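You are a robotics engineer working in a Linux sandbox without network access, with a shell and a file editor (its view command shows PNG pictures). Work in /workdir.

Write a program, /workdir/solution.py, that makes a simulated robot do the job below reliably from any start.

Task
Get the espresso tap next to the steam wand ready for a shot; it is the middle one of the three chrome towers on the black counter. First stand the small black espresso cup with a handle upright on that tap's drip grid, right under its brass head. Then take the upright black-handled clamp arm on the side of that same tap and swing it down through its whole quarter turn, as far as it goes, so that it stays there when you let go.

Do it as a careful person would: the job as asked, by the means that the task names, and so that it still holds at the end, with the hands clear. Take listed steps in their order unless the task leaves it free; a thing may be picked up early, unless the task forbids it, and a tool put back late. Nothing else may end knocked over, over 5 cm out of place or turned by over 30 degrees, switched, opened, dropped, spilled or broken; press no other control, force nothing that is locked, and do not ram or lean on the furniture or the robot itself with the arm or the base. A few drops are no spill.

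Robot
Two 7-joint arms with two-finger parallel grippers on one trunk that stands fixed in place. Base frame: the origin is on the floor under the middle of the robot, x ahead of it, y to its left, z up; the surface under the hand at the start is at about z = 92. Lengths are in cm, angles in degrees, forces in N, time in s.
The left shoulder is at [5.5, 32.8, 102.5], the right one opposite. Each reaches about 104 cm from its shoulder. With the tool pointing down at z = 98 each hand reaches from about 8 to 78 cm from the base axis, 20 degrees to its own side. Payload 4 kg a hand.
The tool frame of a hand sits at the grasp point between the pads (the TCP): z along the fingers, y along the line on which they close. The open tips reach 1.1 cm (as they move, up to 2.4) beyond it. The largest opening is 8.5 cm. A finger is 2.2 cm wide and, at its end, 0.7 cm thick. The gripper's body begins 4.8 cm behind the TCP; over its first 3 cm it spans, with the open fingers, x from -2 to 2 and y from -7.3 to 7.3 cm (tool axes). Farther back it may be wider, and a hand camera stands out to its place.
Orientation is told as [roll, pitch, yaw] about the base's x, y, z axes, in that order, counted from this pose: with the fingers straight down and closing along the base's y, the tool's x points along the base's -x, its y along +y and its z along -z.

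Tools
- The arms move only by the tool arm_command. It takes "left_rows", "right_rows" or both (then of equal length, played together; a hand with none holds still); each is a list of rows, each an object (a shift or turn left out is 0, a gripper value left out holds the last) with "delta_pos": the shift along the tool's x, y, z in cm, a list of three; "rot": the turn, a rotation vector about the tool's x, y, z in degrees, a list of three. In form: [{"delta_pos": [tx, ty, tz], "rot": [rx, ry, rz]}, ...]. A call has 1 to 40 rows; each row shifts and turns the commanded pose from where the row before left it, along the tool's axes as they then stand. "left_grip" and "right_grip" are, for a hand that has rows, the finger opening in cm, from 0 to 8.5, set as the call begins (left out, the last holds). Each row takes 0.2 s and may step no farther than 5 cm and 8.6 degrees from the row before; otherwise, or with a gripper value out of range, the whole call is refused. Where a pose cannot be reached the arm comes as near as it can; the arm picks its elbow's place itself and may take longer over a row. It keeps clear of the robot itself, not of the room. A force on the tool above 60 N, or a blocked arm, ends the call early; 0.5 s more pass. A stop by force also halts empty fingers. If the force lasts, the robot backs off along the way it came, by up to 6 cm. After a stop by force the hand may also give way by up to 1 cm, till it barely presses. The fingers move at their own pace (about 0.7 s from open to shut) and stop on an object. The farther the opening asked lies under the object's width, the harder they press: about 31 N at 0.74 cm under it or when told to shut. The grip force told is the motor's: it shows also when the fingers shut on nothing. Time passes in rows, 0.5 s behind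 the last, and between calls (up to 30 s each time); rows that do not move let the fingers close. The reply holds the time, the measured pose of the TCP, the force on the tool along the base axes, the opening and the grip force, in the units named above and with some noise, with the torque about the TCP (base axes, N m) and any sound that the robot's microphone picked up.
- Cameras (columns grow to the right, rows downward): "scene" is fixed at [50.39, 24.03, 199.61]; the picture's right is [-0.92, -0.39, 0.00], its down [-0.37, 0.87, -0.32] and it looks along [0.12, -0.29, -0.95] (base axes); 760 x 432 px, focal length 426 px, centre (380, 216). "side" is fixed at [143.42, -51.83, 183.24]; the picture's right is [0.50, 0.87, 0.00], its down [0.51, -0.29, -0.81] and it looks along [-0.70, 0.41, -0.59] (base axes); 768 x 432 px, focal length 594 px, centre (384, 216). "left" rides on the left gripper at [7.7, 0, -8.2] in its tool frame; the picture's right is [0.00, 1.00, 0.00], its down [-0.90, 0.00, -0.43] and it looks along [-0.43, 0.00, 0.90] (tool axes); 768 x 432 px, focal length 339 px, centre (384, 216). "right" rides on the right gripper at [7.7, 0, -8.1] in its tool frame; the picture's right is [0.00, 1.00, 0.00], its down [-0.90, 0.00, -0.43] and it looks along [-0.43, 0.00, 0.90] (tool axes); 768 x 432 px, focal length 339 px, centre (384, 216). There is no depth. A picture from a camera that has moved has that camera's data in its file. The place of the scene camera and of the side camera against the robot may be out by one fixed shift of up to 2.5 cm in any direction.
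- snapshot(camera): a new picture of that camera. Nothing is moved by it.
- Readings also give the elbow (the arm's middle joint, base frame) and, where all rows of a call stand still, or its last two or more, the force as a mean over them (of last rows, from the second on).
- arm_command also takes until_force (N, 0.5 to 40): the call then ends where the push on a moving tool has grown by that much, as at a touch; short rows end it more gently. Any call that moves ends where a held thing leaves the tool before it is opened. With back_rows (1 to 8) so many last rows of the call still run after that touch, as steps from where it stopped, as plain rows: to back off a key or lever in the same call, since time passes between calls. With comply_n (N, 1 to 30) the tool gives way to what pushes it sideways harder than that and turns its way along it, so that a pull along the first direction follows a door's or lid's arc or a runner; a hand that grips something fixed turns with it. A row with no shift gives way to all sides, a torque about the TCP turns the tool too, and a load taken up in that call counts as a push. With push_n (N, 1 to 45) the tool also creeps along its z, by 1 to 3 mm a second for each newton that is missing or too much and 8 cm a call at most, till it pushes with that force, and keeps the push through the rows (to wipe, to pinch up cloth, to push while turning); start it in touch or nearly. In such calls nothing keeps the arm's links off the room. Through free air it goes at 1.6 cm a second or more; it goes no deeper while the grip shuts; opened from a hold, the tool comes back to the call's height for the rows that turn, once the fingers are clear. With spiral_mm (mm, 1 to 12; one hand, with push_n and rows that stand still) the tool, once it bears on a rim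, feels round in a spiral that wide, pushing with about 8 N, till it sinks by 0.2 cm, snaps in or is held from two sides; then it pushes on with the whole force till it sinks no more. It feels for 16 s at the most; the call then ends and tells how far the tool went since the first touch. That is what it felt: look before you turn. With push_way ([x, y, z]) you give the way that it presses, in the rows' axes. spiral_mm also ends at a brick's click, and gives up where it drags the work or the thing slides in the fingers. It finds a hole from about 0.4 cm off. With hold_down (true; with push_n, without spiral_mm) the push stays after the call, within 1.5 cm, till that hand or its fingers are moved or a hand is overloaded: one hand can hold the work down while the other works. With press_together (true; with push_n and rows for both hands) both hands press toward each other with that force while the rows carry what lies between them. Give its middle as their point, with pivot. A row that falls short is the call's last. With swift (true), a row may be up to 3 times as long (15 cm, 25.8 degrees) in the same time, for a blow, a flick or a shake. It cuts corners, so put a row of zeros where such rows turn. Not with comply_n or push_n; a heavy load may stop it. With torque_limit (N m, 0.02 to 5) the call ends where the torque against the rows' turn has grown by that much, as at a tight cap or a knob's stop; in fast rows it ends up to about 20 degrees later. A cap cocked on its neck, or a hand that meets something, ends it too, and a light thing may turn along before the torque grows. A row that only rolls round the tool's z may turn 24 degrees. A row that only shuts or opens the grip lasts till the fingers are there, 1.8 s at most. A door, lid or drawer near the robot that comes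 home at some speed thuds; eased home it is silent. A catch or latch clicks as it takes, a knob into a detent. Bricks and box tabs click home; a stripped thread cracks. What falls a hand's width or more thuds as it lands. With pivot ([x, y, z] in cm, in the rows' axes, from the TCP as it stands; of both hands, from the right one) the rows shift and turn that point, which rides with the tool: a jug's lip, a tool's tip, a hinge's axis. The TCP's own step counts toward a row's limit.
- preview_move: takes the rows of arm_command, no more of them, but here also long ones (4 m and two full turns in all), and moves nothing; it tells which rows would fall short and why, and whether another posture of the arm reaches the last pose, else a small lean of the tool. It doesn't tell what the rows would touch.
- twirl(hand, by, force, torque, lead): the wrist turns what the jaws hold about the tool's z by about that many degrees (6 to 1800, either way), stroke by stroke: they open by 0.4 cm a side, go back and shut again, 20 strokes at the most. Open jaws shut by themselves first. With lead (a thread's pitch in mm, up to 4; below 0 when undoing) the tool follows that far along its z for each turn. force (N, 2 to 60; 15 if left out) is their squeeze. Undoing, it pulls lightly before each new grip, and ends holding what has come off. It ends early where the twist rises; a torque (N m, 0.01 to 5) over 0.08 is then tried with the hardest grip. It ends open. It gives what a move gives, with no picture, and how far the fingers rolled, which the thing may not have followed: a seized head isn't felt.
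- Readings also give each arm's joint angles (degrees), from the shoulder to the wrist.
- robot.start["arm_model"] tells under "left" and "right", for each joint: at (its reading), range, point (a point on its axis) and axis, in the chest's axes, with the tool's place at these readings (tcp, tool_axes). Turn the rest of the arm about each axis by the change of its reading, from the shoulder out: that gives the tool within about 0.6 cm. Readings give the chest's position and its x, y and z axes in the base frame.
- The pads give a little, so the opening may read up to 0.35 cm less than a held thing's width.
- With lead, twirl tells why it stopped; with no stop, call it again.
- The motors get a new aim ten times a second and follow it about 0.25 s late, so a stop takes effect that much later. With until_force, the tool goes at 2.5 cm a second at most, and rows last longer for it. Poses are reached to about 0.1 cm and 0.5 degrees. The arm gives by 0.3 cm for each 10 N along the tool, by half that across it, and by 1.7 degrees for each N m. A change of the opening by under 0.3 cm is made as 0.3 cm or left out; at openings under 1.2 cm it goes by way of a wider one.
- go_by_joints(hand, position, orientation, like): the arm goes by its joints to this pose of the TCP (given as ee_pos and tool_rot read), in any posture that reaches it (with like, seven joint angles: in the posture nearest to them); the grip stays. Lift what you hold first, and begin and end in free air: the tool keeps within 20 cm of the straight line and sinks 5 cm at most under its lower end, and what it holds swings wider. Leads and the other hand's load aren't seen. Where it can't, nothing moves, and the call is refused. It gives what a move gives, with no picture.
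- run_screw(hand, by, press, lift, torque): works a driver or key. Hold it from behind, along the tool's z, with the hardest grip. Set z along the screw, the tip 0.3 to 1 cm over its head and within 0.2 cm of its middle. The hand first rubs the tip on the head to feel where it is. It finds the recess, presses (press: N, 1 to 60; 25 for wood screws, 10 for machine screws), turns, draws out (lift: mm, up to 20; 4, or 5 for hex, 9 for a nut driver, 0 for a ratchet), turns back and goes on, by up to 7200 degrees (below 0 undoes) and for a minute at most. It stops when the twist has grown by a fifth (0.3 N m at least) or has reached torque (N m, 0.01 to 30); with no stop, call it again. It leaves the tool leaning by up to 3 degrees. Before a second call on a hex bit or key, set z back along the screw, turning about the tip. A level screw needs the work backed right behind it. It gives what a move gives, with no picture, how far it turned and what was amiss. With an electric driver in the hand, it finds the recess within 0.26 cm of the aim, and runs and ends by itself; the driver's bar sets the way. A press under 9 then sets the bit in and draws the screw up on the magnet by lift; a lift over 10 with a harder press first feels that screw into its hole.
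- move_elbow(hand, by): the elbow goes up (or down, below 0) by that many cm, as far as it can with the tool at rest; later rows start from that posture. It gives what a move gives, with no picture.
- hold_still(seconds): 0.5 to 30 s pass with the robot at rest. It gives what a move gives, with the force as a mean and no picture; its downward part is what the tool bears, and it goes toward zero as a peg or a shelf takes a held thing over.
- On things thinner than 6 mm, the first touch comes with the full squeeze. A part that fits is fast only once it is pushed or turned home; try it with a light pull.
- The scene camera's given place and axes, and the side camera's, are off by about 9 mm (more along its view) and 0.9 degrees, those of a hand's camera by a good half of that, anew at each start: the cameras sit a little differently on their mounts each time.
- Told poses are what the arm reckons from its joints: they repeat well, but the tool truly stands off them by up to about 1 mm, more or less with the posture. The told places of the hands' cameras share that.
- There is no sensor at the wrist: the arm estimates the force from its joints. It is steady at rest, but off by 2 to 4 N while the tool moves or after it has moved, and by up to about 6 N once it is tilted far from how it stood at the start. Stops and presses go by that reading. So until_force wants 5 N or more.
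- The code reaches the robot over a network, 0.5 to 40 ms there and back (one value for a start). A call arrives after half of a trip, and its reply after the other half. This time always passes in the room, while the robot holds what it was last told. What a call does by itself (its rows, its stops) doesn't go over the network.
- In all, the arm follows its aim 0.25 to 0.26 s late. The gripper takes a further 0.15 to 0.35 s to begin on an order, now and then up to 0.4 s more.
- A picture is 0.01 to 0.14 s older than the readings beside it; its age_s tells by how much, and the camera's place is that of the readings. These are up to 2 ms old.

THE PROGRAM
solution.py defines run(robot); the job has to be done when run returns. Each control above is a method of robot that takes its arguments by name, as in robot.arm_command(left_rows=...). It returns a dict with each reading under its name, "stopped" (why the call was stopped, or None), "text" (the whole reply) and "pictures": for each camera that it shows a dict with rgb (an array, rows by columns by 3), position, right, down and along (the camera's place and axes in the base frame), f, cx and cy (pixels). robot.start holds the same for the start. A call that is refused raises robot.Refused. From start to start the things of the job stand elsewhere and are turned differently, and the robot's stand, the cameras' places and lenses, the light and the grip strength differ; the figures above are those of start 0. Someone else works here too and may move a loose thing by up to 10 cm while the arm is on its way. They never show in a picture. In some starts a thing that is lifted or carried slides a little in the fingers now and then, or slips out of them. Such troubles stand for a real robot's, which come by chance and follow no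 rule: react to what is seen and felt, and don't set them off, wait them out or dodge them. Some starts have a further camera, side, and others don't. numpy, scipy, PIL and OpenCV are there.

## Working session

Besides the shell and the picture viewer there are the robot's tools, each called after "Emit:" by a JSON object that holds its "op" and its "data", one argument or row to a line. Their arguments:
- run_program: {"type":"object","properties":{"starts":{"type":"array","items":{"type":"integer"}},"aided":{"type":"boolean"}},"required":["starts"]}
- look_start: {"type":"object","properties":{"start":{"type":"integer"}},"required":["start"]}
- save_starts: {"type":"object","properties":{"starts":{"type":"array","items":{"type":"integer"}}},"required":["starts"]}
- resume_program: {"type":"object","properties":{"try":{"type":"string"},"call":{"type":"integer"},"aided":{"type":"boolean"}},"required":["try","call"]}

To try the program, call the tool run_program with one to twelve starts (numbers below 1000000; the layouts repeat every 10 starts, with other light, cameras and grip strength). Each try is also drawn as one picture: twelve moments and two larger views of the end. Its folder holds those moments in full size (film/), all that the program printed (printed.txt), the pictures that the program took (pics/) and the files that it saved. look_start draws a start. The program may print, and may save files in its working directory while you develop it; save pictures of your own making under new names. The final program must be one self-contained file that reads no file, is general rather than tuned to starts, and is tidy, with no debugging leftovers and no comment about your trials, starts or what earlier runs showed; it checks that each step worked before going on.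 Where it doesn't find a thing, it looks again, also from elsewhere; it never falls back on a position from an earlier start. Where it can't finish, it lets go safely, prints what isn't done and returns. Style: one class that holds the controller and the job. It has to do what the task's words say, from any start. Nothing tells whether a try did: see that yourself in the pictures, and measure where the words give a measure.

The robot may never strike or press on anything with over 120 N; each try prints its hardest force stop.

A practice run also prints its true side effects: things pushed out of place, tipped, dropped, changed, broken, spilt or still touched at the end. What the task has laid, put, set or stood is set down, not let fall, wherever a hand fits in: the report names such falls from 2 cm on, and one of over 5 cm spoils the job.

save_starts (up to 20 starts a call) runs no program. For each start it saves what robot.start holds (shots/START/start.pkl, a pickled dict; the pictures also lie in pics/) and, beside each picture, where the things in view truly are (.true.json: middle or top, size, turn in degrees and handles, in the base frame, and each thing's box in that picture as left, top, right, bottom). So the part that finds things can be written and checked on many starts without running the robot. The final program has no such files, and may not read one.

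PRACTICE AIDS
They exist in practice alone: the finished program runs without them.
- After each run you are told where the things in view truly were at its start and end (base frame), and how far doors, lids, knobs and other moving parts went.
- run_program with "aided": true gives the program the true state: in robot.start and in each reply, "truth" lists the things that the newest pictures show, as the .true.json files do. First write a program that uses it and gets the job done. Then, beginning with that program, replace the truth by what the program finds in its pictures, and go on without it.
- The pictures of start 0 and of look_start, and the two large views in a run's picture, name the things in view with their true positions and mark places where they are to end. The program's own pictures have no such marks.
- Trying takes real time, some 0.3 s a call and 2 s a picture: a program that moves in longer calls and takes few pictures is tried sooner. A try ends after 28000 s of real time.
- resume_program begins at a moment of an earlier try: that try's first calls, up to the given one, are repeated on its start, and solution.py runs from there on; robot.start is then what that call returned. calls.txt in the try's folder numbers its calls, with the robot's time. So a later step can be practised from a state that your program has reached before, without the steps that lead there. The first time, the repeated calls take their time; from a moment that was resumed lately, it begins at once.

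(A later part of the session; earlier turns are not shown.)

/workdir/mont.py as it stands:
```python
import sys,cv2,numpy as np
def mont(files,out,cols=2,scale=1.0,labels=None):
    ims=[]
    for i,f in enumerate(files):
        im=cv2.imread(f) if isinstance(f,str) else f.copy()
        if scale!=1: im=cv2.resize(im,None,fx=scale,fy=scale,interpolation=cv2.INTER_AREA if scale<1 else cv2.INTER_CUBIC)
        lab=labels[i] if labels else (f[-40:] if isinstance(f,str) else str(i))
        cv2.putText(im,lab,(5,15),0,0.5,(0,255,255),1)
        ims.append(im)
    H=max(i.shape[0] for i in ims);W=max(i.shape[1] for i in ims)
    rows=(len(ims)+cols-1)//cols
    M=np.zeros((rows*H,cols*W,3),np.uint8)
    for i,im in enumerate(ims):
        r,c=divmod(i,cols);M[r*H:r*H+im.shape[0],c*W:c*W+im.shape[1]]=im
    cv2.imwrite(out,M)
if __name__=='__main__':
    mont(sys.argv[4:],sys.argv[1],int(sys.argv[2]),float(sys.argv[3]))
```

Emit:
{"op": "run_program", "data": {
  "starts": [56,57,58,59,60,61,62,63,64,65]
}}

```text
start 56: the program ran to its end; ended at 191 s after 126 calls; force stops 0; side effects: none; picture: runs/028_start56/film.png
truly, at the start (base frame, cm): espresso cup middle [67.9, 60.4, 95.1], turned 115.0 degrees; right espresso tap drip tray top [73.0, 31.5, 92.3], turned -90.0 degrees; right espresso tap clamp lever middle [74.6, 25.3, 119.4], turned to 0.0 degrees (shut 0.0, open 85.0); steam wand cloth middle [60.5, -31.6, 92.5], its own corners [[67.6, -23.8, 92.3], [67.2, -24.0, 92.9], [67.1, -39.1, 92.8], [67.4, -38.9, 92.3]], 57% lying open; milk jug middle [61.5, -12.8, 97.0], turned -140.0 degrees; espresso grinder double dose key middle [45.6, 98.5, 111.5], slid to -0.0 (shut 0.0, open 0.4); saucer middle [76.0, -21.0, 95.5],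 turned 101.0 degrees; saucer middle [76.0, -21.0, 94.9], turned 65.0 degrees; saucer middle [76.0, -21.0, 94.2], turned 92.0 degrees
truly, at the end (base frame, cm): espresso cup middle [72.7, 32.2, 95.1], turned 114.0 degrees; right espresso tap drip tray top [73.0, 31.5, 92.3], turned -90.0 degrees; right espresso tap clamp lever middle [71.1, 25.3, 117.4], turned to 85.0 degrees (shut 0.0, open 85.0); portafilter middle [66.8, 31.5, 106.1], turned -90.0 degrees; right espresso tap shower head middle [73.0, 31.5, 110.7], slid to 2.72 (shut 0.0, open 2.7); right espresso tap volume dial middle [67.2, 43.5, 93.9], turned to 60.0 degrees (shut 0.0, open 120.0); right espresso tap paddle middle [69.1, 31.5, 122.1], turned to 0.0 degrees (shut 0.0, open 50.0); steam tower stop at dial middle [67.2, 0.0, 93.9], turned to 60.0 degrees (shut 0.0, open 120.0); steam wand middle [73.0, 12.0, 120.5], slid to 0.0 (shut 0.0, open 9.8); top bar tool drawer middle [48.5, 16.0, 73.9], slid to 0.0 (shut 0.0, open 40.6); steam wand cloth middle [60.5, -31.6, 92.5], its own corners [[67.6, -23.8, 92.3], [67.2, -24.0, 92.9], [67.1, -39.1, 92.8], [67.4, -38.9, 92.3]], 57% lying open; milk jug middle [61.5, -12.8, 97.0], turned -140.0 degrees; steam tower valve middle [86.6, 10.0, 121.0], turned to 0.0 degrees (shut 0.0, open 45.0); left espresso tap clamp lever middle [74.6, 57.3, 119.4], turned to 0.0 degrees (shut 0.0, open 85.0); saucer middle [76.0, -21.0, 95.5], turned 101.0 degrees; saucer middle [76.0, -21.0, 94.9], turned 65.0 degrees
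truly, parts that move: right espresso tap clamp lever turns from 0 (shut) to 85 (open) degrees: 0 at the start, 0 to 85 on the way, 85 at the end; espresso grinder double dose key slides from 0 (shut) to 4 (open) mm: -0 at the start, -0 to -0 on the way, -0 at the end; espresso grinder single dose key slides from 0 (shut) to 4 (open) mm: -0 at the start, -0 to -0 on the way, -0 at the end; left espresso tap paddle turns from 0 (shut) to 50 (open) degrees: 0 at the start, 0 to 0 on the way, 0 at the end; left espresso tap volume dial turns from 0 (shut) to 120 (open) degrees: 60 at the start, 60 to 60 on the way, 60 at the end; left espresso tap shower head slides from 0 (shut) to 27 (open) mm: 0 at the start, 0 to 0 on the way, 0 at the end; left espresso tap clamp lever turns from 0 (shut) to 85 (open) degrees: 0 at the start, 0 to 0 on the way, 0 at the end; knock drawer slides from 0 (shut) to 312 (open) mm: 0 at the start, 0 to 0 on the way, 0 at the end
Done: the cup stands under the head and the clamp arm is down.

start 57: the program ran to its end; ended at 191 s after 131 calls; force stops 0; side effects: none; picture: runs/028_start57/film.png
truly, at the start (base frame, cm): espresso cup middle [75.1, 63.8, 95.1], turned 97.0 degrees; right espresso tap drip tray top [73.0, 31.5, 92.3], turned -90.0 degrees; right espresso tap clamp lever middle [74.6, 25.3, 119.4], turned to 0.0 degrees (shut 0.0, open 85.0); steam wand cloth middle [60.5, -31.6, 92.5], its own corners [[67.6, -23.8, 92.3], [67.2, -24.0, 92.9], [67.1, -39.1, 92.8], [67.4, -38.9, 92.3]], 57% lying open; portafilter middle [33.9, 85.0, 93.6], turned -90.0 degrees; milk jug middle [61.5, -12.8, 97.0], turned -140.0 degrees; hand tamper middle [52.1, 85.5, 96.5], turned 90.0 degrees; espresso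 grinder double dose key middle [45.6, 98.5, 111.5], slid to -0.0 (shut 0.0, open 0.4); saucer middle [76.0, -21.0, 95.5], turned 101.0 degrees; saucer middle [76.0, -21.0, 94.9], turned 65.0 degrees; saucer middle [76.0, -21.0, 94.2], turned 92.0 degrees
truly, at the end (base frame, cm): espresso cup middle [72.8, 32.7, 95.1], turned 97.0 degrees; right espresso tap drip tray top [73.0, 31.5, 92.3], turned -90.0 degrees; right espresso tap clamp lever middle [71.1, 25.3, 117.4], turned to 85.0 degrees (shut 0.0, open 85.0); portafilter middle [66.8, 31.5, 106.1], turned -90.0 degrees; right espresso tap shower head middle [73.0, 31.5, 110.7], slid to 2.72 (shut 0.0, open 2.7); right espresso tap volume dial middle [67.2, 43.5, 93.9], turned to 60.0 degrees (shut 0.0, open 120.0); right espresso tap paddle middle [69.1, 31.5, 122.1], turned to 0.0 degrees (shut 0.0, open 50.0); steam tower stop at dial middle [67.2, 0.0, 93.9], turned to 60.0 degrees (shut 0.0, open 120.0); steam wand middle [73.0, 12.0, 120.5], slid to 0.0 (shut 0.0, open 9.8); top bar tool drawer middle [48.5, 16.0, 73.9], slid to 0.0 (shut 0.0, open 40.6); steam wand cloth middle [60.5, -31.6, 92.5], its own corners [[67.6, -23.8, 92.3], [67.2, -24.0, 92.9], [67.1, -39.1, 92.8], [67.4, -38.9, 92.3]], 57% lying open; milk jug middle [61.5, -12.8, 97.0], turned -140.0 degrees; steam tower valve middle [86.6, 10.0, 121.0], turned to 0.0 degrees (shut 0.0, open 45.0); left espresso tap clamp lever middle [74.6, 57.3, 119.4], turned to 0.0 degrees (shut 0.0, open 85.0); saucer middle [76.0, -21.0, 95.5], turned 101.0 degrees; saucer middle [76.0, -21.0, 94.9], turned 65.0 degrees
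truly, parts that move: right espresso tap clamp lever turns from 0 (shut) to 85 (open) degrees: 0 at the start, 0 to 85 on the way, 85 at the end; espresso grinder double dose key slides from 0 (shut) to 4 (open) mm: -0 at the start, -0 to -0 on the way, -0 at the end; espresso grinder single dose key slides from 0 (shut) to 4 (open) mm: -0 at the start, -0 to -0 on the way, -0 at the end; espresso grinder hopper gate slides from 0 (shut) to 30 (open) mm: 0 at the start, 0 to 0 on the way, 0 at the end; left espresso tap paddle turns from 0 (shut) to 50 (open) degrees: 0 at the start, 0 to 0 on the way, 0 at the end; left espresso tap volume dial turns from 0 (shut) to 120 (open) degrees: 60 at the start, 60 to 60 on the way, 60 at the end; left espresso tap shower head slides from 0 (shut) to 27 (open) mm: 0 at the start, 0 to 0 on the way, 0 at the end; knock drawer slides from 0 (shut) to 312 (open) mm: 0 at the start, 0 to 0 on the way, 0 at the end
Done: the cup stands under the head and the clamp arm is down.

start 58: the program ran to its end; ended at 159 s after 109 calls; force stops 0; side effects: none; picture: runs/028_start58/film.png
truly, at the start (base frame, cm): espresso cup middle [73.5, 59.5, 95.1], turned -8.0 degrees; right espresso tap drip tray top [78.0, 26.5, 92.3], turned -90.0 degrees; right espresso tap clamp lever middle [79.6, 20.3, 119.4], turned to 0.0 degrees (shut 0.0, open 85.0); steam wand cloth middle [65.5, -36.6, 92.5], its own corners [[72.6, -28.8, 92.3], [72.2, -29.0, 92.9], [72.1, -44.1, 92.8], [72.4, -43.9, 92.3]], 57% lying open; portafilter middle [42.2, 80.0, 93.6], turned -90.0 degrees; milk jug middle [66.5, -17.8, 97.0], turned -140.0 degrees; espresso grinder double dose key middle [50.6, 93.5, 111.5], slid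 to -0.0 (shut 0.0, open 0.4)
truly, at the end (base frame, cm): espresso cup middle [79.0, 26.6, 95.1], turned 6.0 degrees; right espresso tap drip tray top [78.0, 26.5, 92.3], turned -90.0 degrees; right espresso tap clamp lever middle [76.1, 20.3, 117.4], turned to 85.0 degrees (shut 0.0, open 85.0); portafilter middle [71.8, 26.5, 106.1], turned -90.0 degrees; right espresso tap shower head middle [78.0, 26.5, 110.7], slid to 2.72 (shut 0.0, open 2.7); right espresso tap volume dial middle [72.2, 38.5, 93.9], turned to 60.0 degrees (shut 0.0, open 120.0); right espresso tap paddle middle [74.1, 26.5, 122.1], turned to 0.0 degrees (shut 0.0, open 50.0); steam tower stop at dial middle [72.2, -5.0, 93.9], turned to 60.0 degrees (shut 0.0, open 120.0); steam wand middle [78.0, 7.0, 120.5], slid to 0.0 (shut 0.0, open 9.8); top bar tool drawer middle [53.5, 11.0, 73.9], slid to 0.0 (shut 0.0, open 40.6); steam wand cloth middle [65.5, -36.6, 92.5], its own corners [[72.6, -28.8, 92.3], [72.2, -29.0, 92.9], [72.1, -44.1, 92.8], [72.4, -43.9, 92.3]], 57% lying open; milk jug middle [66.5, -17.8, 97.0], turned -140.0 degrees; steam tower valve middle [91.6, 5.0, 121.0], turned to 0.0 degrees (shut 0.0, open 45.0); left espresso tap clamp lever middle [79.6, 52.3, 119.4], turned to 0.0 degrees (shut 0.0, open 85.0)
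truly, parts that move: right espresso tap clamp lever turns from 0 (shut) to 85 (open) degrees: 0 at the start, 0 to 85 on the way, 85 at the end; espresso grinder double dose key slides from 0 (shut) to 4 (open) mm: -0 at the start, -0 to -0 on the way, -0 at the end; left espresso tap paddle turns from 0 (shut) to 50 (open) degrees: 0 at the start, 0 to 0 on the way, 0 at the end; left espresso tap shower head slides from 0 (shut) to 27 (open) mm: 0 at the start, 0 to 0 on the way, 0 at the end; left espresso tap volume dial turns from 0 (shut) to 120 (open) degrees: 60 at the start, 60 to 60 on the way, 60 at the end; right espresso tap volume dial turns from 0 (shut) to 120 (open) degrees: 60 at the start, 60 to 60 on the way, 60 at the end; left espresso tap clamp lever turns from 0 (shut) to 85 (open) degrees: 0 at the start, 0 to 0 on the way, 0 at the end; right espresso tap paddle turns from 0 (shut) to 50 (open) degrees: 0 at the start, 0 to 0 on the way, 0 at the end
Done: the cup stands under the head and the clamp arm is down.

start 59: the program ran to its end; ended at 166 s after 110 calls; force stops 0; side effects: none; picture: runs/028_start59/film.png
truly, at the start (base frame, cm): espresso cup middle [73.0, -3.6, 95.1], turned 48.0 degrees; right espresso tap drip tray top [73.0, -38.5, 92.3], turned -90.0 degrees; right espresso tap clamp lever middle [74.6, -44.7, 119.4], turned to 0.0 degrees (shut 0.0, open 85.0); espresso grinder single dose key middle [45.6, 35.5, 111.5], slid to -0.0 (shut 0.0, open 0.4); espresso grinder double dose key middle [45.6, 28.5, 111.5], slid to -0.0 (shut 0.0, open 0.4); portafilter middle [52.8, 18.7, 93.6], turned -90.0 degrees; right espresso tap paddle middle [69.1, -38.5, 122.1], turned to 0.0 degrees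 (shut 0.0, open 50.0); portafilter middle [66.8, -38.5, 106.1], turned -90.0 degrees; right espresso tap shower head middle [73.0, -38.5, 113.4], slid to 0.0 (shut 0.0, open 2.7); right espresso tap volume dial middle [67.2, -26.5, 93.9], turned to 60.0 degrees (shut 0.0, open 120.0); hand tamper middle [71.0, 19.2, 96.5], turned 90.0 degrees; left espresso tap paddle middle [69.1, -6.5, 122.1], turned to 0.0 degrees (shut 0.0, open 50.0); left espresso tap clamp lever middle [74.6, -12.7, 119.4], turned to 0.0 degrees (shut 0.0, open 85.0); steam wand middle [73.0, -58.0, 120.5], slid to 0.0 (shut 0.0, open 9.8); left espresso tap shower head middle [73.0, -6.5, 113.4], slid to 0.0 (shut 0.0, open 2.7); espresso grinder hopper lid middle [60.8, 32.0, 151.1], turned to -0.0 degrees (shut 0.0, open 100.0)
truly, at the end (base frame, cm): espresso cup middle [73.9, -38.5, 95.1], turned -3.0 degrees; right espresso tap drip tray top [73.0, -38.5, 92.3], turned -90.0 degrees; right espresso tap clamp lever middle [71.1, -44.7, 117.4], turned to 85.0 degrees (shut 0.0, open 85.0); espresso grinder single dose key middle [45.6, 35.5, 111.5], slid to -0.0 (shut 0.0, open 0.4); espresso grinder double dose key middle [45.6, 28.5, 111.5], slid to -0.0 (shut 0.0, open 0.4); portafilter middle [66.8, -38.5, 106.1], turned -90.0 degrees; right espresso tap shower head middle [73.0, -38.5, 110.7], slid to 2.72 (shut 0.0, open 2.7); right espresso tap volume dial middle [67.2, -26.5, 93.9], turned to 60.0 degrees (shut 0.0, open 120.0); right espresso tap paddle middle [69.1, -38.5, 122.1], turned to 0.0 degrees (shut 0.0, open 50.0); steam tower stop at dial middle [67.2, -70.0, 93.9], turned to 60.0 degrees (shut 0.0, open 120.0); steam wand middle [73.0, -58.0, 120.5], slid to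 0.0 (shut 0.0, open 9.8); portafilter middle [52.8, 18.7, 93.6], turned -90.0 degrees; milk jug middle [61.5, -82.8, 97.0], turned -140.0 degrees; steam tower valve middle [86.6, -60.0, 121.0], turned to 0.0 degrees (shut 0.0, open 45.0); hand tamper middle [71.0, 19.2, 96.5], turned 90.0 degrees; left espresso tap clamp lever middle [74.6, -12.7, 119.4], turned to 0.0 degrees (shut 0.0, open 85.0)
truly, parts that move: right espresso tap clamp lever turns from 0 (shut) to 85 (open) degrees: 0 at the start, 0 to 85 on the way, 85 at the end; espresso grinder single dose key slides from 0 (shut) to 4 (open) mm: -0 at the start, -0 to -0 on the way, -0 at the end; espresso grinder double dose key slides from 0 (shut) to 4 (open) mm: -0 at the start, -0 to -0 on the way, -0 at the end; right espresso tap paddle turns from 0 (shut) to 50 (open) degrees: 0 at the start, 0 to 0 on the way, 0 at the end; right espresso tap shower head slides from 0 (shut) to 27 (open) mm: 0 at the start, 0 to 27.2 on the way, 27.2 at the end; right espresso tap volume dial turns from 0 (shut) to 120 (open) degrees: 60 at the start, 60 to 60 on the way, 60 at the end; left espresso tap paddle turns from 0 (shut) to 50 (open) degrees: 0 at the start, 0 to 0 on the way, 0 at the end; left espresso tap clamp lever turns from 0 (shut) to 85 (open) degrees: 0 at the start, 0 to 0 on the way, 0 at the end
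Done: the cup stands under the head and the clamp arm is down.

start 60: the program ran to its end; ended at 212 s after 152 calls; force stops 0; side effects: none; picture: runs/028_start60/film.png
truly, at the start (base frame, cm): espresso cup middle [73.1, 28.4, 95.1], turned -107.0 degrees; right espresso tap drip tray top [73.0, -8.5, 92.3], turned -90.0 degrees; right espresso tap clamp lever middle [74.6, -14.7, 119.4], turned to 0.0 degrees (shut 0.0, open 85.0); portafilter middle [46.2, 45.0, 93.6], turned -90.0 degrees; hand tamper middle [64.4, 45.5, 96.5], turned 90.0 degrees; left espresso tap paddle middle [69.1, 23.5, 122.1], turned to 0.0 degrees (shut 0.0, open 50.0); milk jug middle [61.5, -52.8, 97.0], turned -140.0 degrees; left espresso tap volume dial middle [67.2, 35.5, 93.9], turned to 60.0 degrees (shut 0.0, open 120.0); steam tower stop at dial middle [67.2, -40.0, 93.9], turned to 60.0 degrees (shut 0.0, open 120.0); steam wand middle [73.0, -28.0, 120.5], slid to 0.0 (shut 0.0, open 9.8); left espresso tap shower head middle [73.0, 23.5, 113.4], slid to 0.0 (shut 0.0, open 2.7); left espresso tap clamp lever middle [74.6, 17.3, 119.4], turned to 0.0 degrees (shut 0.0, open 85.0); right espresso tap paddle middle [69.1, -8.5, 122.1], turned to 0.0 degrees (shut 0.0, open 50.0); portafilter middle [66.8, -8.5, 106.1], turned -90.0 degrees; right espresso tap shower head middle [73.0, -8.5, 113.4], slid to 0.0 (shut 0.0, open 2.7)
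truly, at the end (base frame, cm): espresso cup middle [72.6, -9.2, 95.1], turned -114.0 degrees; right espresso tap drip tray top [73.0, -8.5, 92.3], turned -90.0 degrees; right espresso tap clamp lever middle [71.1, -14.7, 117.4], turned to 85.0 degrees (shut 0.0, open 85.0); portafilter middle [66.8, -8.5, 106.1], turned -90.0 degrees; right espresso tap shower head middle [73.0, -8.5, 110.7], slid to 2.72 (shut 0.0, open 2.7); right espresso tap paddle middle [69.1, -8.5, 122.1], turned to 0.0 degrees (shut 0.0, open 50.0); steam wand middle [73.0, -28.0, 120.5], slid to 0.0 (shut 0.0, open 9.8); portafilter middle [46.2, 45.0, 93.6], turned -90.0 degrees; right espresso tap volume dial middle [67.2, 3.5, 93.9], turned to 60.0 degrees (shut 0.0, open 120.0); steam tower stop at dial middle [67.2, -40.0, 93.9], turned to 60.0 degrees (shut 0.0, open 120.0); hand tamper middle [64.4, 45.5, 96.5], turned 90.0 degrees; left espresso tap paddle middle [69.1, 23.5, 122.1], turned to 0.0 degrees (shut 0.0, open 50.0); left espresso tap volume dial middle [67.2, 35.5, 93.9], turned to 60.0 degrees (shut 0.0, open 120.0); steam tower valve middle [86.6, -30.0, 121.0], turned to 0.0 degrees (shut 0.0, open 45.0); left espresso tap shower head middle [73.0, 23.5, 113.4], slid to 0.0 (shut 0.0, open 2.7); milk jug middle [61.5, -52.8, 97.0], turned -140.0 degrees
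truly, parts that move: right espresso tap clamp lever turns from 0 (shut) to 85 (open) degrees: 0 at the start, 0 to 85 on the way, 85 at the end; left espresso tap paddle turns from 0 (shut) to 50 (open) degrees: 0 at the start, 0 to 0 on the way, 0 at the end; left espresso tap volume dial turns from 0 (shut) to 120 (open) degrees: 60 at the start, 60 to 60 on the way, 60 at the end; steam tower stop at dial turns from 0 (shut) to 120 (open) degrees: 60 at the start, 60 to 60 on the way, 60 at the end; steam wand slides from 0 (shut) to 98 (open) mm: 0 at the start, 0 to 0 on the way, 0 at the end; left espresso tap shower head slides from 0 (shut) to 27 (open) mm: 0 at the start, 0 to 0 on the way, 0 at the end; left espresso tap clamp lever turns from 0 (shut) to 85 (open) degrees: 0 at the start, 0 to 0 on the way, 0 at the end; right espresso tap paddle turns from 0 (shut) to 50 (open) degrees: 0 at the start, 0 to 0 on the way, 0 at the end
Done: the cup stands under the head and the clamp arm is down.

start 61: the program ran to its end; ended at 158 s after 106 calls; force stops 0; side effects: none; picture: runs/028_start61/film.png
truly, at the start (base frame, cm): espresso cup middle [72.9, 58.7, 95.1], turned -142.0 degrees; right espresso tap drip tray top [73.0, 21.5, 92.3], turned -90.0 degrees; right espresso tap clamp lever middle [74.6, 15.3, 119.4], turned to 0.0 degrees (shut 0.0, open 85.0); steam wand cloth middle [60.5, -41.6, 92.5], its own corners [[67.6, -33.8, 92.3], [67.2, -34.0, 92.9], [67.1, -49.1, 92.8], [67.4, -48.9, 92.3]], 57% lying open; milk jug middle [61.5, -22.8, 97.0], turned -140.0 degrees; portafilter middle [41.5, 75.0, 93.6], turned -90.0 degrees; espresso grinder double dose key middle [45.6, 88.5, 111.5], slid to -0.0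 (shut 0.0, open 0.4); espresso grinder single dose key middle [45.6, 95.5, 111.5], slid to -0.0 (shut 0.0, open 0.4); steam tower stop at dial middle [67.2, -10.0, 93.9], turned to 60.0 degrees (shut 0.0, open 120.0); saucer middle [76.0, -31.0, 95.5], turned 101.0 degrees; saucer middle [76.0, -31.0, 94.9], turned 65.0 degrees; saucer middle [76.0, -31.0, 94.2], turned 92.0 degrees; saucer middle [76.0, -31.0, 93.6], turned 111.0 degrees; hand tamper middle [59.7, 75.5, 96.5], turned 90.0 degrees; saucer middle [76.0, -31.0, 93.0], turned 67.0 degrees; espresso grinder hopper gate middle [54.1, 92.0, 124.0], slid to 0.0 (shut 0.0, open 3.0)
truly, at the end (base frame, cm): espresso cup middle [72.0, 21.8, 95.1], turned 163.0 degrees; right espresso tap drip tray top [73.0, 21.5, 92.3], turned -90.0 degrees; right espresso tap clamp lever middle [71.1, 15.3, 117.4], turned to 85.0 degrees (shut 0.0, open 85.0); portafilter middle [66.8, 21.5, 106.1], turned -90.0 degrees; right espresso tap shower head middle [73.0, 21.5, 110.7], slid to 2.72 (shut 0.0, open 2.7); right espresso tap volume dial middle [67.2, 33.5, 93.9], turned to 60.0 degrees (shut 0.0, open 120.0); right espresso tap paddle middle [69.1, 21.5, 122.1], turned to 0.0 degrees (shut 0.0, open 50.0); steam tower stop at dial middle [67.2, -10.0, 93.9], turned to 60.0 degrees (shut 0.0, open 120.0); steam wand middle [73.0, 2.0, 120.5], slid to 0.0 (shut 0.0, open 9.8); top bar tool drawer middle [48.5, 6.0, 73.9], slid to 0.0 (shut 0.0, open 40.6); steam wand cloth middle [60.5, -41.6, 92.5], its own corners [[67.6, -33.8, 92.3], [67.2, -34.0, 92.9], [67.1, -49.1, 92.8], [67.4, -48.9, 92.3]], 57% lying open; milk jug middle [61.5, -22.8, 97.0], turned -140.0 degrees; steam tower valve middle [86.6, 0.0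, 121.0], turned to 0.0 degrees (shut 0.0, open 45.0); left espresso tap clamp lever middle [74.6, 47.3, 119.4], turned to 0.0 degrees (shut 0.0, open 85.0); saucer middle [76.0, -31.0, 95.5], turned 101.0 degrees; saucer middle [76.0, -31.0, 94.9], turned 65.0 degrees
truly, parts that move: right espresso tap clamp lever turns from 0 (shut) to 85 (open) degrees: 0 at the start, 0 to 85 on the way, 85 at the end; espresso grinder double dose key slides from 0 (shut) to 4 (open) mm: -0 at the start, -0 to -0 on the way, -0 at the end; espresso grinder single dose key slides from 0 (shut) to 4 (open) mm: -0 at the start, -0 to -0 on the way, -0 at the end; steam tower stop at dial turns from 0 (shut) to 120 (open) degrees: 60 at the start, 60 to 60 on the way, 60 at the end; espresso grinder hopper gate slides from 0 (shut) to 30 (open) mm: 0 at the start, 0 to 0 on the way, 0 at the end; left espresso tap paddle turns from 0 (shut) to 50 (open) degrees: 0 at the start, 0 to 0 on the way, 0 at the end; left espresso tap volume dial turns from 0 (shut) to 120 (open) degrees: 60 at the start, 60 to 60 on the way, 60 at the end; knock drawer slides from 0 (shut) to 312 (open) mm: 0 at the start, 0 to 0 on the way, 0 at the end
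Done: the cup stands under the head and the clamp arm is down.

start 62: the program ran to its end; ended at 436 s after 249 calls; force stops 0; side effects: none; picture: runs/028_start62/film.png
truly, at the start (base frame, cm): espresso cup middle [77.7, 10.8, 95.1], turned 27.0 degrees; right espresso tap drip tray top [78.0, -23.5, 92.3], turned -90.0 degrees; right espresso tap clamp lever middle [79.6, -29.7, 119.4], turned to 0.0 degrees (shut 0.0, open 85.0); espresso grinder double dose key middle [50.6, 43.5, 111.5], slid to -0.0 (shut 0.0, open 0.4); portafilter middle [40.6, 30.0, 93.6], turned -90.0 degrees; espresso grinder single dose key middle [50.6, 50.5, 111.5], slid to -0.0 (shut 0.0, open 0.4); hand tamper middle [58.8, 30.5, 96.5], turned 90.0 degrees; espresso grinder hopper gate middle [59.1, 47.0, 124.0], slid to 0.0 (shut 0.0, open 3.0); knock drawer middle [48.8, 39.4, 78.2], slid to 0.0 (shut 0.0, open 31.2); right espresso tap paddle middle [74.1, -23.5, 122.1], turned to 0.0 degrees (shut 0.0, open 50.0); portafilter middle [71.8, -23.5, 106.1], turned -90.0 degrees; left espresso tap volume dial middle [72.2, 20.5, 93.9], turned to 60.0 degrees (shut 0.0, open 120.0); right espresso tap shower head middle [78.0, -23.5, 113.4], slid to 0.0 (shut 0.0, open 2.7); steam wand middle [78.0, -43.0, 120.5], slid to 0.0 (shut 0.0, open 9.8); top bar tool drawer middle [53.5, -39.0, 73.9], slid to 0.0 (shut 0.0, open 40.6)
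truly, at the end (base frame, cm): espresso cup middle [78.3, -22.6, 95.1], turned 65.0 degrees; right espresso tap drip tray top [78.0, -23.5, 92.3], turned -90.0 degrees; right espresso tap clamp lever middle [76.1, -29.7, 117.4], turned to 85.0 degrees (shut 0.0, open 85.0); espresso grinder double dose key middle [50.6, 43.5, 111.5], slid to -0.0 (shut 0.0, open 0.4); portafilter middle [71.8, -23.5, 106.1], turned -90.0 degrees; right espresso tap shower head middle [78.0, -23.5, 110.7], slid to 2.72 (shut 0.0, open 2.7); portafilter middle [40.6, 30.0, 93.6], turned -90.0 degrees; espresso grinder single dose key middle [50.6, 50.5, 111.5], slid to -0.0 (shut 0.0, open 0.4); right espresso tap volume dial middle [72.2, -11.5, 93.9], turned to 60.0 degrees (shut 0.0, open 120.0); right espresso tap paddle middle [74.1, -23.5, 122.1], turned to 0.0 degrees (shut 0.0, open 50.0); steam tower stop at dial middle [72.2, -55.0, 93.9], turned to 60.0 degrees (shut 0.0, open 120.0); hand tamper middle [58.8, 30.5, 96.5], turned 90.0 degrees; steam wand middle [78.0, -43.0, 120.5], slid to 0.0 (shut 0.0, open 9.8); espresso grinder hopper gate middle [59.1, 47.0, 124.0], slid to 0.0 (shut 0.0, open 3.0); top bar tool drawer middle [53.5, -39.0, 73.9], slid to 0.0 (shut 0.0, open 40.6); milk jug middle [66.5, -67.8, 97.0], turned -140.0 degrees
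truly, parts that move: right espresso tap clamp lever turns from 0 (shut) to 85 (open) degrees: 0 at the start, 0 to 85 on the way, 85 at the end; espresso grinder double dose key slides from 0 (shut) to 4 (open) mm: -0 at the start, -0 to -0 on the way, -0 at the end; espresso grinder single dose key slides from 0 (shut) to 4 (open) mm: -0 at the start, -0 to -0 on the way, -0 at the end; espresso grinder hopper gate slides from 0 (shut) to 30 (open) mm: 0 at the start, 0 to 0 on the way, 0 at the end; knock drawer slides from 0 (shut) to 312 (open) mm: 0 at the start, 0 to 0 on the way, 0 at the end; right espresso tap paddle turns from 0 (shut) to 50 (open) degrees: 0 at the start, 0 to 0 on the way, 0 at the end; left espresso tap volume dial turns from 0 (shut) to 120 (open) degrees: 60 at the start, 60 to 60 on the way, 60 at the end; right espresso tap shower head slides from 0 (shut) to 27 (open) mm: 0 at the start, 0 to 27.2 on the way, 27.2 at the end
Done: the cup stands under the head and the clamp arm is down.

start 63: the program ran to its end; ended at 152 s after 113 calls; force stops 0; side effects: none; picture: runs/028_start63/film.png
truly, at the start (base frame, cm): espresso cup middle [74.2, 43.8, 95.1], turned 74.0 degrees; right espresso tap drip tray top [78.0, 6.5, 92.3], turned -90.0 degrees; right espresso tap clamp lever middle [79.6, 0.3, 119.4], turned to 0.0 degrees (shut 0.0, open 85.0); milk jug middle [66.5, -37.8, 97.0], turned -140.0 degrees; left espresso tap paddle middle [74.1, 38.5, 122.1], turned to 0.0 degrees (shut 0.0, open 50.0); steam tower stop at dial middle [72.2, -25.0, 93.9], turned to 60.0 degrees (shut 0.0, open 120.0); left espresso tap shower head middle [78.0, 38.5, 113.4], slid to 0.0 (shut 0.0, open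 2.7); steam wand cloth middle [65.5, -56.6, 92.5], its own corners [[72.6, -48.8, 92.3], [72.2, -49.0, 92.9], [72.1, -64.1, 92.8], [72.4, -63.9, 92.3]], 57% lying open; espresso grinder double dose key middle [50.6, 73.5, 111.5], slid to -0.0 (shut 0.0, open 0.4); right espresso tap volume dial middle [72.2, 18.5, 93.9], turned to 60.0 degrees (shut 0.0, open 120.0); left espresso tap clamp lever middle [79.6, 32.3, 119.4], turned to 0.0 degrees (shut 0.0, open 85.0); left espresso tap volume dial middle [72.2, 50.5, 93.9], turned to 60.0 degrees (shut 0.0, open 120.0)
truly, at the end (base frame, cm): espresso cup middle [78.1, 7.5, 95.1], turned 74.0 degrees; right espresso tap drip tray top [78.0, 6.5, 92.3], turned -90.0 degrees; right espresso tap clamp lever middle [76.1, 0.3, 117.4], turned to 85.0 degrees (shut 0.0, open 85.0); portafilter middle [71.8, 6.5, 106.1], turned -90.0 degrees; right espresso tap shower head middle [78.0, 6.5, 110.7], slid to 2.72 (shut 0.0, open 2.7); right espresso tap volume dial middle [72.2, 18.5, 93.9], turned to 60.0 degrees (shut 0.0, open 120.0); right espresso tap paddle middle [74.1, 6.5, 122.1], turned to 0.0 degrees (shut 0.0, open 50.0); steam tower stop at dial middle [72.2, -25.0, 93.9], turned to 60.0 degrees (shut 0.0, open 120.0); steam wand middle [78.0, -13.0, 120.5], slid to 0.0 (shut 0.0, open 9.8); top bar tool drawer middle [53.5, -9.0, 73.9], slid to 0.0 (shut 0.0, open 40.6); milk jug middle [66.5, -37.8, 97.0], turned -140.0 degrees; left espresso tap paddle middle [74.1, 38.5, 122.1], turned to 0.0 degrees (shut 0.0, open 50.0); steam tower valve middle [91.6, -15.0, 121.0], turned to 0.0 degrees (shut 0.0, open 45.0); left espresso tap shower head middle [78.0, 38.5, 113.4], slid to 0.0 (shut 0.0, open 2.7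); espresso grinder double dose key middle [50.6, 73.5, 111.5], slid to -0.0 (shut 0.0, open 0.4); left espresso tap clamp lever middle [79.6, 32.3, 119.4], turned to 0.0 degrees (shut 0.0, open 85.0)
truly, parts that move: right espresso tap clamp lever turns from 0 (shut) to 85 (open) degrees: 0 at the start, 0 to 85 on the way, 85 at the end; left espresso tap paddle turns from 0 (shut) to 50 (open) degrees: 0 at the start, 0 to 0 on the way, 0 at the end; steam tower stop at dial turns from 0 (shut) to 120 (open) degrees: 60 at the start, 60 to 60 on the way, 60 at the end; left espresso tap shower head slides from 0 (shut) to 27 (open) mm: 0 at the start, 0 to 0 on the way, 0 at the end; espresso grinder double dose key slides from 0 (shut) to 4 (open) mm: -0 at the start, -0 to -0 on the way, -0 at the end; right espresso tap volume dial turns from 0 (shut) to 120 (open) degrees: 60 at the start, 60 to 60 on the way, 60 at the end; left espresso tap clamp lever turns from 0 (shut) to 85 (open) degrees: 0 at the start, 0 to 0 on the way, 0 at the end; left espresso tap volume dial turns from 0 (shut) to 120 (open) degrees: 60 at the start, 60 to 60 on the way, 60 at the end
Done: the cup stands under the head and the clamp arm is down.

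start 64: the program ran to its end; ended at 168 s after 112 calls; force stops 0; side effects: none; picture: runs/028_start64/film.png
truly, at the start (base frame, cm): espresso cup middle [63.9, 11.8, 95.1], turned 173.0 degrees; right espresso tap drip tray top [68.0, -23.5, 92.3], turned -90.0 degrees; right espresso tap clamp lever middle [69.6, -29.7, 119.4], turned to 0.0 degrees (shut 0.0, open 85.0); espresso grinder double dose key middle [40.6, 43.5, 111.5], slid to -0.0 (shut 0.0, open 0.4); espresso grinder single dose key middle [40.6, 50.5, 111.5], slid to -0.0 (shut 0.0, open 0.4); espresso grinder hopper gate middle [49.1, 47.0, 124.0], slid to 0.0 (shut 0.0, open 3.0); portafilter middle [51.5, 30.0, 93.6], turned -90.0 degrees; right espresso tap paddle middle [64.1, -23.5, 122.1], turned to 0.0 degrees (shut 0.0, open 50.0); portafilter middle [61.8, -23.5, 106.1], turned -90.0 degrees; right espresso tap shower head middle [68.0, -23.5, 113.4], slid to 0.0 (shut 0.0, open 2.7); steam wand middle [68.0, -43.0, 120.5], slid to 0.0 (shut 0.0, open 9.8); left espresso tap volume dial middle [62.2, 20.5, 93.9], turned to 60.0 degrees (shut 0.0, open 120.0); knock drawer middle [38.8, 39.4, 78.2], slid to 0.0 (shut 0.0, open 31.2); hand tamper middle [69.7, 30.5, 96.5], turned 90.0 degrees; left espresso tap paddle middle [64.1, 8.5, 122.1], turned to 0.0 degrees (shut 0.0, open 50.0); steam tower stop at dial middle [62.2, -55.0, 93.9], turned to 60.0 degrees (shut 0.0, open 120.0)
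truly, at the end (base frame, cm): espresso cup middle [67.3, -22.9, 95.1], turned 109.0 degrees; right espresso tap drip tray top [68.0, -23.5, 92.3], turned -90.0 degrees; right espresso tap clamp lever middle [66.1, -29.7, 117.4], turned to 85.0 degrees (shut 0.0, open 85.0); espresso grinder double dose key middle [40.6, 43.5, 111.5], slid to -0.0 (shut 0.0, open 0.4); portafilter middle [61.8, -23.5, 106.1], turned -90.0 degrees; right espresso tap shower head middle [68.0, -23.5, 110.7], slid to 2.72 (shut 0.0, open 2.7); right espresso tap paddle middle [64.1, -23.5, 122.1], turned to 0.0 degrees (shut 0.0, open 50.0); espresso grinder single dose key middle [40.6, 50.5, 111.5], slid to -0.0 (shut 0.0, open 0.4); steam wand middle [68.0, -43.0, 120.5], slid to 0.0 (shut 0.0, open 9.8); espresso grinder hopper gate middle [49.1, 47.0, 124.0], slid to 0.0 (shut 0.0, open 3.0); right espresso tap volume dial middle [62.2, -11.5, 93.9], turned to 60.0 degrees (shut 0.0, open 120.0); portafilter middle [51.5, 30.0, 93.6], turned -90.0 degrees; steam tower stop at dial middle [62.2, -55.0, 93.9], turned to 60.0 degrees (shut 0.0, open 120.0); steam tower valve middle [81.6, -45.0, 121.0], turned to 0.0 degrees (shut 0.0, open 45.0); left espresso tap volume dial middle [62.2, 20.5, 93.9], turned to 60.0 degrees (shut 0.0, open 120.0); knock drawer middle [38.8, 39.4, 78.2], slid to 0.0 (shut 0.0, open 31.2)
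truly, parts that move: right espresso tap clamp lever turns from 0 (shut) to 85 (open) degrees: 0 at the start, 0 to 85 on the way, 85 at the end; espresso grinder double dose key slides from 0 (shut) to 4 (open) mm: -0 at the start, -0 to -0 on the way, -0 at the end; espresso grinder single dose key slides from 0 (shut) to 4 (open) mm: -0 at the start, -0 to -0 on the way, -0 at the end; espresso grinder hopper gate slides from 0 (shut) to 30 (open) mm: 0 at the start, 0 to 0 on the way, 0 at the end; right espresso tap paddle turns from 0 (shut) to 50 (open) degrees: 0 at the start, 0 to 0 on the way, 0 at the end; right espresso tap shower head slides from 0 (shut) to 27 (open) mm: 0 at the start, 0 to 27.2 on the way, 27.2 at the end; steam wand slides from 0 (shut) to 98 (open) mm: 0 at the start, 0 to 0 on the way, 0 at the end; left espresso tap volume dial turns from 0 (shut) to 120 (open) degrees: 60 at the start, 60 to 60 on the way, 60 at the end
Done: the cup stands under the head and the clamp arm is down.

start 65: the program ran to its end; ended at 177 s after 123 calls; force stops 0; side effects: none; picture: runs/028_start65/film.png
truly, at the start (base frame, cm): espresso cup middle [71.1, 79.2, 95.1], turned 4.0 degrees; right espresso tap drip tray top [68.0, 46.5, 92.3], turned -90.0 degrees; right espresso tap clamp lever middle [69.6, 40.3, 119.4], turned to 0.0 degrees (shut 0.0, open 85.0); steam wand cloth middle [55.5, -16.6, 92.5], its own corners [[62.6, -8.8, 92.3], [62.2, -9.0, 92.9], [62.1, -24.1, 92.8], [62.4, -23.9, 92.3]], 57% lying open
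truly, at the end (base frame, cm): espresso cup middle [69.0, 46.8, 95.1], turned 18.0 degrees; right espresso tap drip tray top [68.0, 46.5, 92.3], turned -90.0 degrees; right espresso tap clamp lever middle [66.1, 40.3, 117.4], turned to 85.0 degrees (shut 0.0, open 85.0); portafilter middle [61.8, 46.5, 106.1], turned -90.0 degrees; right espresso tap shower head middle [68.0, 46.5, 110.7], slid to 2.72 (shut 0.0, open 2.7); right espresso tap paddle middle [64.1, 46.5, 122.1], turned to 0.0 degrees (shut 0.0, open 50.0); steam wand middle [68.0, 27.0, 120.5], slid to 0.0 (shut 0.0, open 9.8); steam tower stop at dial middle [62.2, 15.0, 93.9], turned to 60.0 degrees (shut 0.0, open 120.0); right espresso tap volume dial middle [62.2, 58.5, 93.9], turned to 60.0 degrees (shut 0.0, open 120.0); steam wand cloth middle [55.5, -16.6, 92.5], its own corners [[62.6, -8.8, 92.3], [62.2, -9.0, 92.9], [62.1, -24.1, 92.8], [62.4, -23.9, 92.3]], 57% lying open; steam tower valve middle [81.6, 25.0, 121.0], turned to 0.0 degrees (shut 0.0, open 45.0); milk jug middle [56.5, 2.2, 97.0], turned -140.0 degrees; left espresso tap clamp lever middle [69.6, 72.3, 119.4], turned to 0.0 degrees (shut 0.0, open 85.0); glass middle [91.0, 18.0, 96.5], turned 90.0 degrees
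truly, parts that move: right espresso tap clamp lever turns from 0 (shut) to 85 (open) degrees: 0 at the start, 0 to 85 on the way, 85 at the end; espresso grinder double dose key slides from 0 (shut) to 4 (open) mm: -0 at the start, -0 to -0 on the way, -0 at the end; espresso grinder single dose key slides from 0 (shut) to 4 (open) mm: -0 at the start, -0 to -0 on the way, -0 at the end; knock drawer slides from 0 (shut) to 312 (open) mm: 0 at the start, 0 to 0 on the way, 0 at the end; espresso grinder hopper gate slides from 0 (shut) to 30 (open) mm: 0 at the start, 0 to 0 on the way, 0 at the end; left espresso tap volume dial turns from 0 (shut) to 120 (open) degrees: 60 at the start, 60 to 60 on the way, 60 at the end; left espresso tap paddle turns from 0 (shut) to 50 (open) degrees: 0 at the start, 0 to 0 on the way, 0 at the end; left espresso tap shower head slides from 0 (shut) to 27 (open) mm: 0 at the start, 0 to 0 on the way, 0 at the end
Done: the cup stands under the head and the clamp arm is down.
```

```bash
cd /workdir && mkdir -p bak/v3 && cp solution.py core.py rest.py job.py bak/v3/ && python3 - <<'E'
import numpy as np
D={56:(72.7,32.2,114,73,31.5),57:(72.8,32.7,97,73,31.5),58:(79,26.6,6,78,26.5),59:(73.9,-38.5,-3,73,-38.5),60:(72.6,-9.2,-114,73,-8.5),61:(72,21.8,163,73,21.5),62:(78.3,-22.6,65,78,-23.5),63:(78.1,7.5,74,78,6.5),64:(67.3,-22.9,109,68,-23.5),65:(69,46.8,18,68,46.5)}
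for k,(x,y,a,X,Y) in D.items():
    a=np.radians(a); print(k,'axis off %.2f'%np.hypot(x-1.3*np.cos(a)-X,y-1.3*np.sin(a)-Y),'middle off %.2f'%np.hypot(x-X,y-Y))
E
ls runs/028_start62 runs/028_start62/pics | head -100; cut -c1-150 runs/028_start62/calls.txt | awk 'NR<=250' | awk '{print $1,$2,$3,$4,$5,$6,$7,$8}' | head -5
```

```text
56 axis off 0.54 middle off 0.76
57 axis off 0.10 middle off 1.22
58 axis off 0.30 middle off 1.00
59 axis off 0.40 middle off 0.90
60 axis off 0.50 middle off 0.81
61 axis off 0.26 middle off 1.04
62 axis off 0.37 middle off 0.95
63 axis off 0.36 middle off 1.00
64 axis off 0.69 middle off 0.92
65 axis off 0.26 middle off 1.04
runs/028_start62:
calls.txt
film
film.png
pics
printed.txt
solution.py

runs/028_start62/pics:
000_left.json
000_left.png
000_right.json
000_right.png
000_scene.json
000_scene.png
000_side.json
000_side.png
008_right.json
008_right.png
012_right.json
012_right.png
022_right.json
022_right.png
031_right.json
031_right.png
035_right.json
035_right.png
037_right.json
037_right.png
040_right.json
040_right.png
043_right.json
043_right.png
048_right.json
048_right.png
056_right.json
056_right.png
062_right.json
062_right.png
069_right.json
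069_right.png
073_right.json
073_right.png
079_right.json
079_right.png
084_right.json
084_right.png
088_right.json
088_right.png
094_right.json
094_right.png
099_right.json
099_right.png
102_right.json
102_right.png
111_right.json
111_right.png
125_right.json
125_right.png
132_right.json
132_right.png
140_right.json
140_right.png
145_right.json
145_right.png
151_right.json
151_right.png
154_right.json
154_right.png
160_right.json
160_right.png
164_right.json
164_right.png
167_right.json
167_right.png
173_right.json
173_right.png
177_right.json
177_right.png
181_right.json
181_right.png
192_right.json
192_right.png
205_right.json
205_right.png
212_right.json
212_right.png
214_right.json
214_right.png
216_right.json
216_right.png
220_right.json
220_right.png
222_right.json
222_right.png
224_right.json
224_right.png
227_right.json
227_right.png
229_right.json
1 3.4 s go_by_joints    
2 6.3 s go_by_joints    
3 9.0 s go_by_joints    
4 11.7 s go_by_joints    
5 12.7 s hold_still    
```

View /workdir/runs/028_start62/film.png

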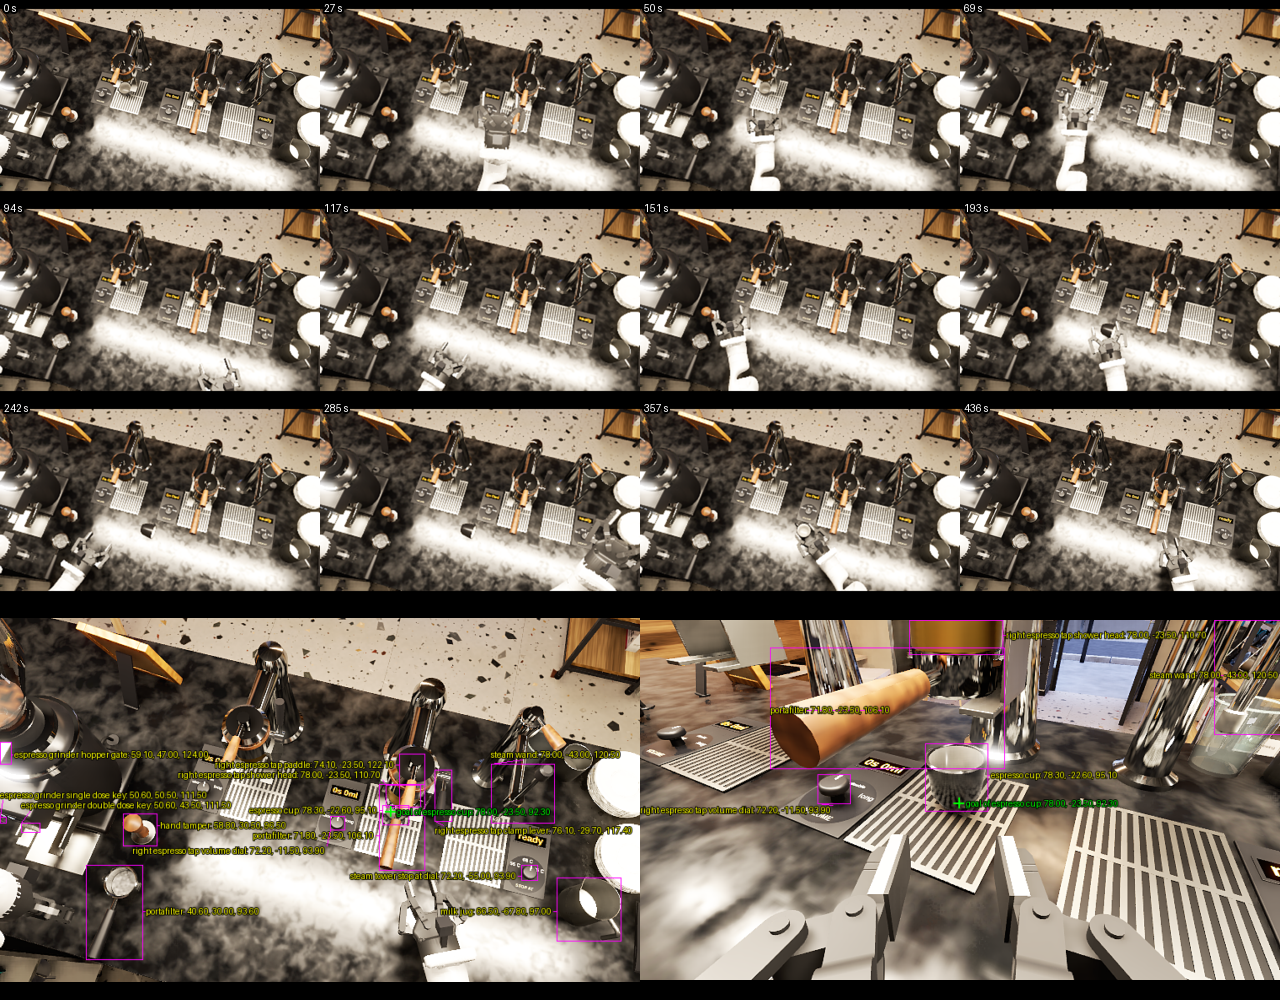

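```bash
cd /workdir && sed -n 20,50p runs/028_start62/calls.txt | cut -c1-160; p=runs/028_start62/pics; python3 mont.py v/m62.png 3 0.8 $p/012_right.png $p/022_right.png $p/031_right.png $p/035_right.png $p/037_right.png $p/040_right.png $p/043_right.png $p/048_right.png $p/056_right.png; ls runs/028_start62/film
```

```text
20 42.0 s go_by_joints
21 44.3 s go_by_joints
22 46.5 s go_by_joints
23 47.5 s hold_still
24 47.6 s snapshot
25 49.6 s go_by_joints
26 50.6 s hold_still
27 50.6 s snapshot
28 54.3 s arm_command
29 54.3 s snapshot
30 58.0 s arm_command
31 58.0 s snapshot
32 59.7 s go_by_joints
33 60.8 s hold_still
34 60.8 s snapshot
35 63.2 s go_by_joints
36 65.3 s go_by_joints
37 66.4 s hold_still
38 66.4 s snapshot
39 69.2 s go_by_joints
40 71.6 s go_by_joints
41 74.0 s go_by_joints
42 76.4 s go_by_joints
43 77.5 s hold_still
44 77.5 s snapshot
45 80.3 s go_by_joints
46 82.6 s go_by_joints
47 84.9 s go_by_joints
48 85.9 s hold_still
49 85.9 s snapshot
50 88.8 s go_by_joints
00_0s.png
01_27s.png
02_50s.png
03_69s.png
04_94s.png
05_117s.png
06_151s.png
07_193s.png
08_242s.png
09_285s.png
10_357s.png
11_436s.png
```

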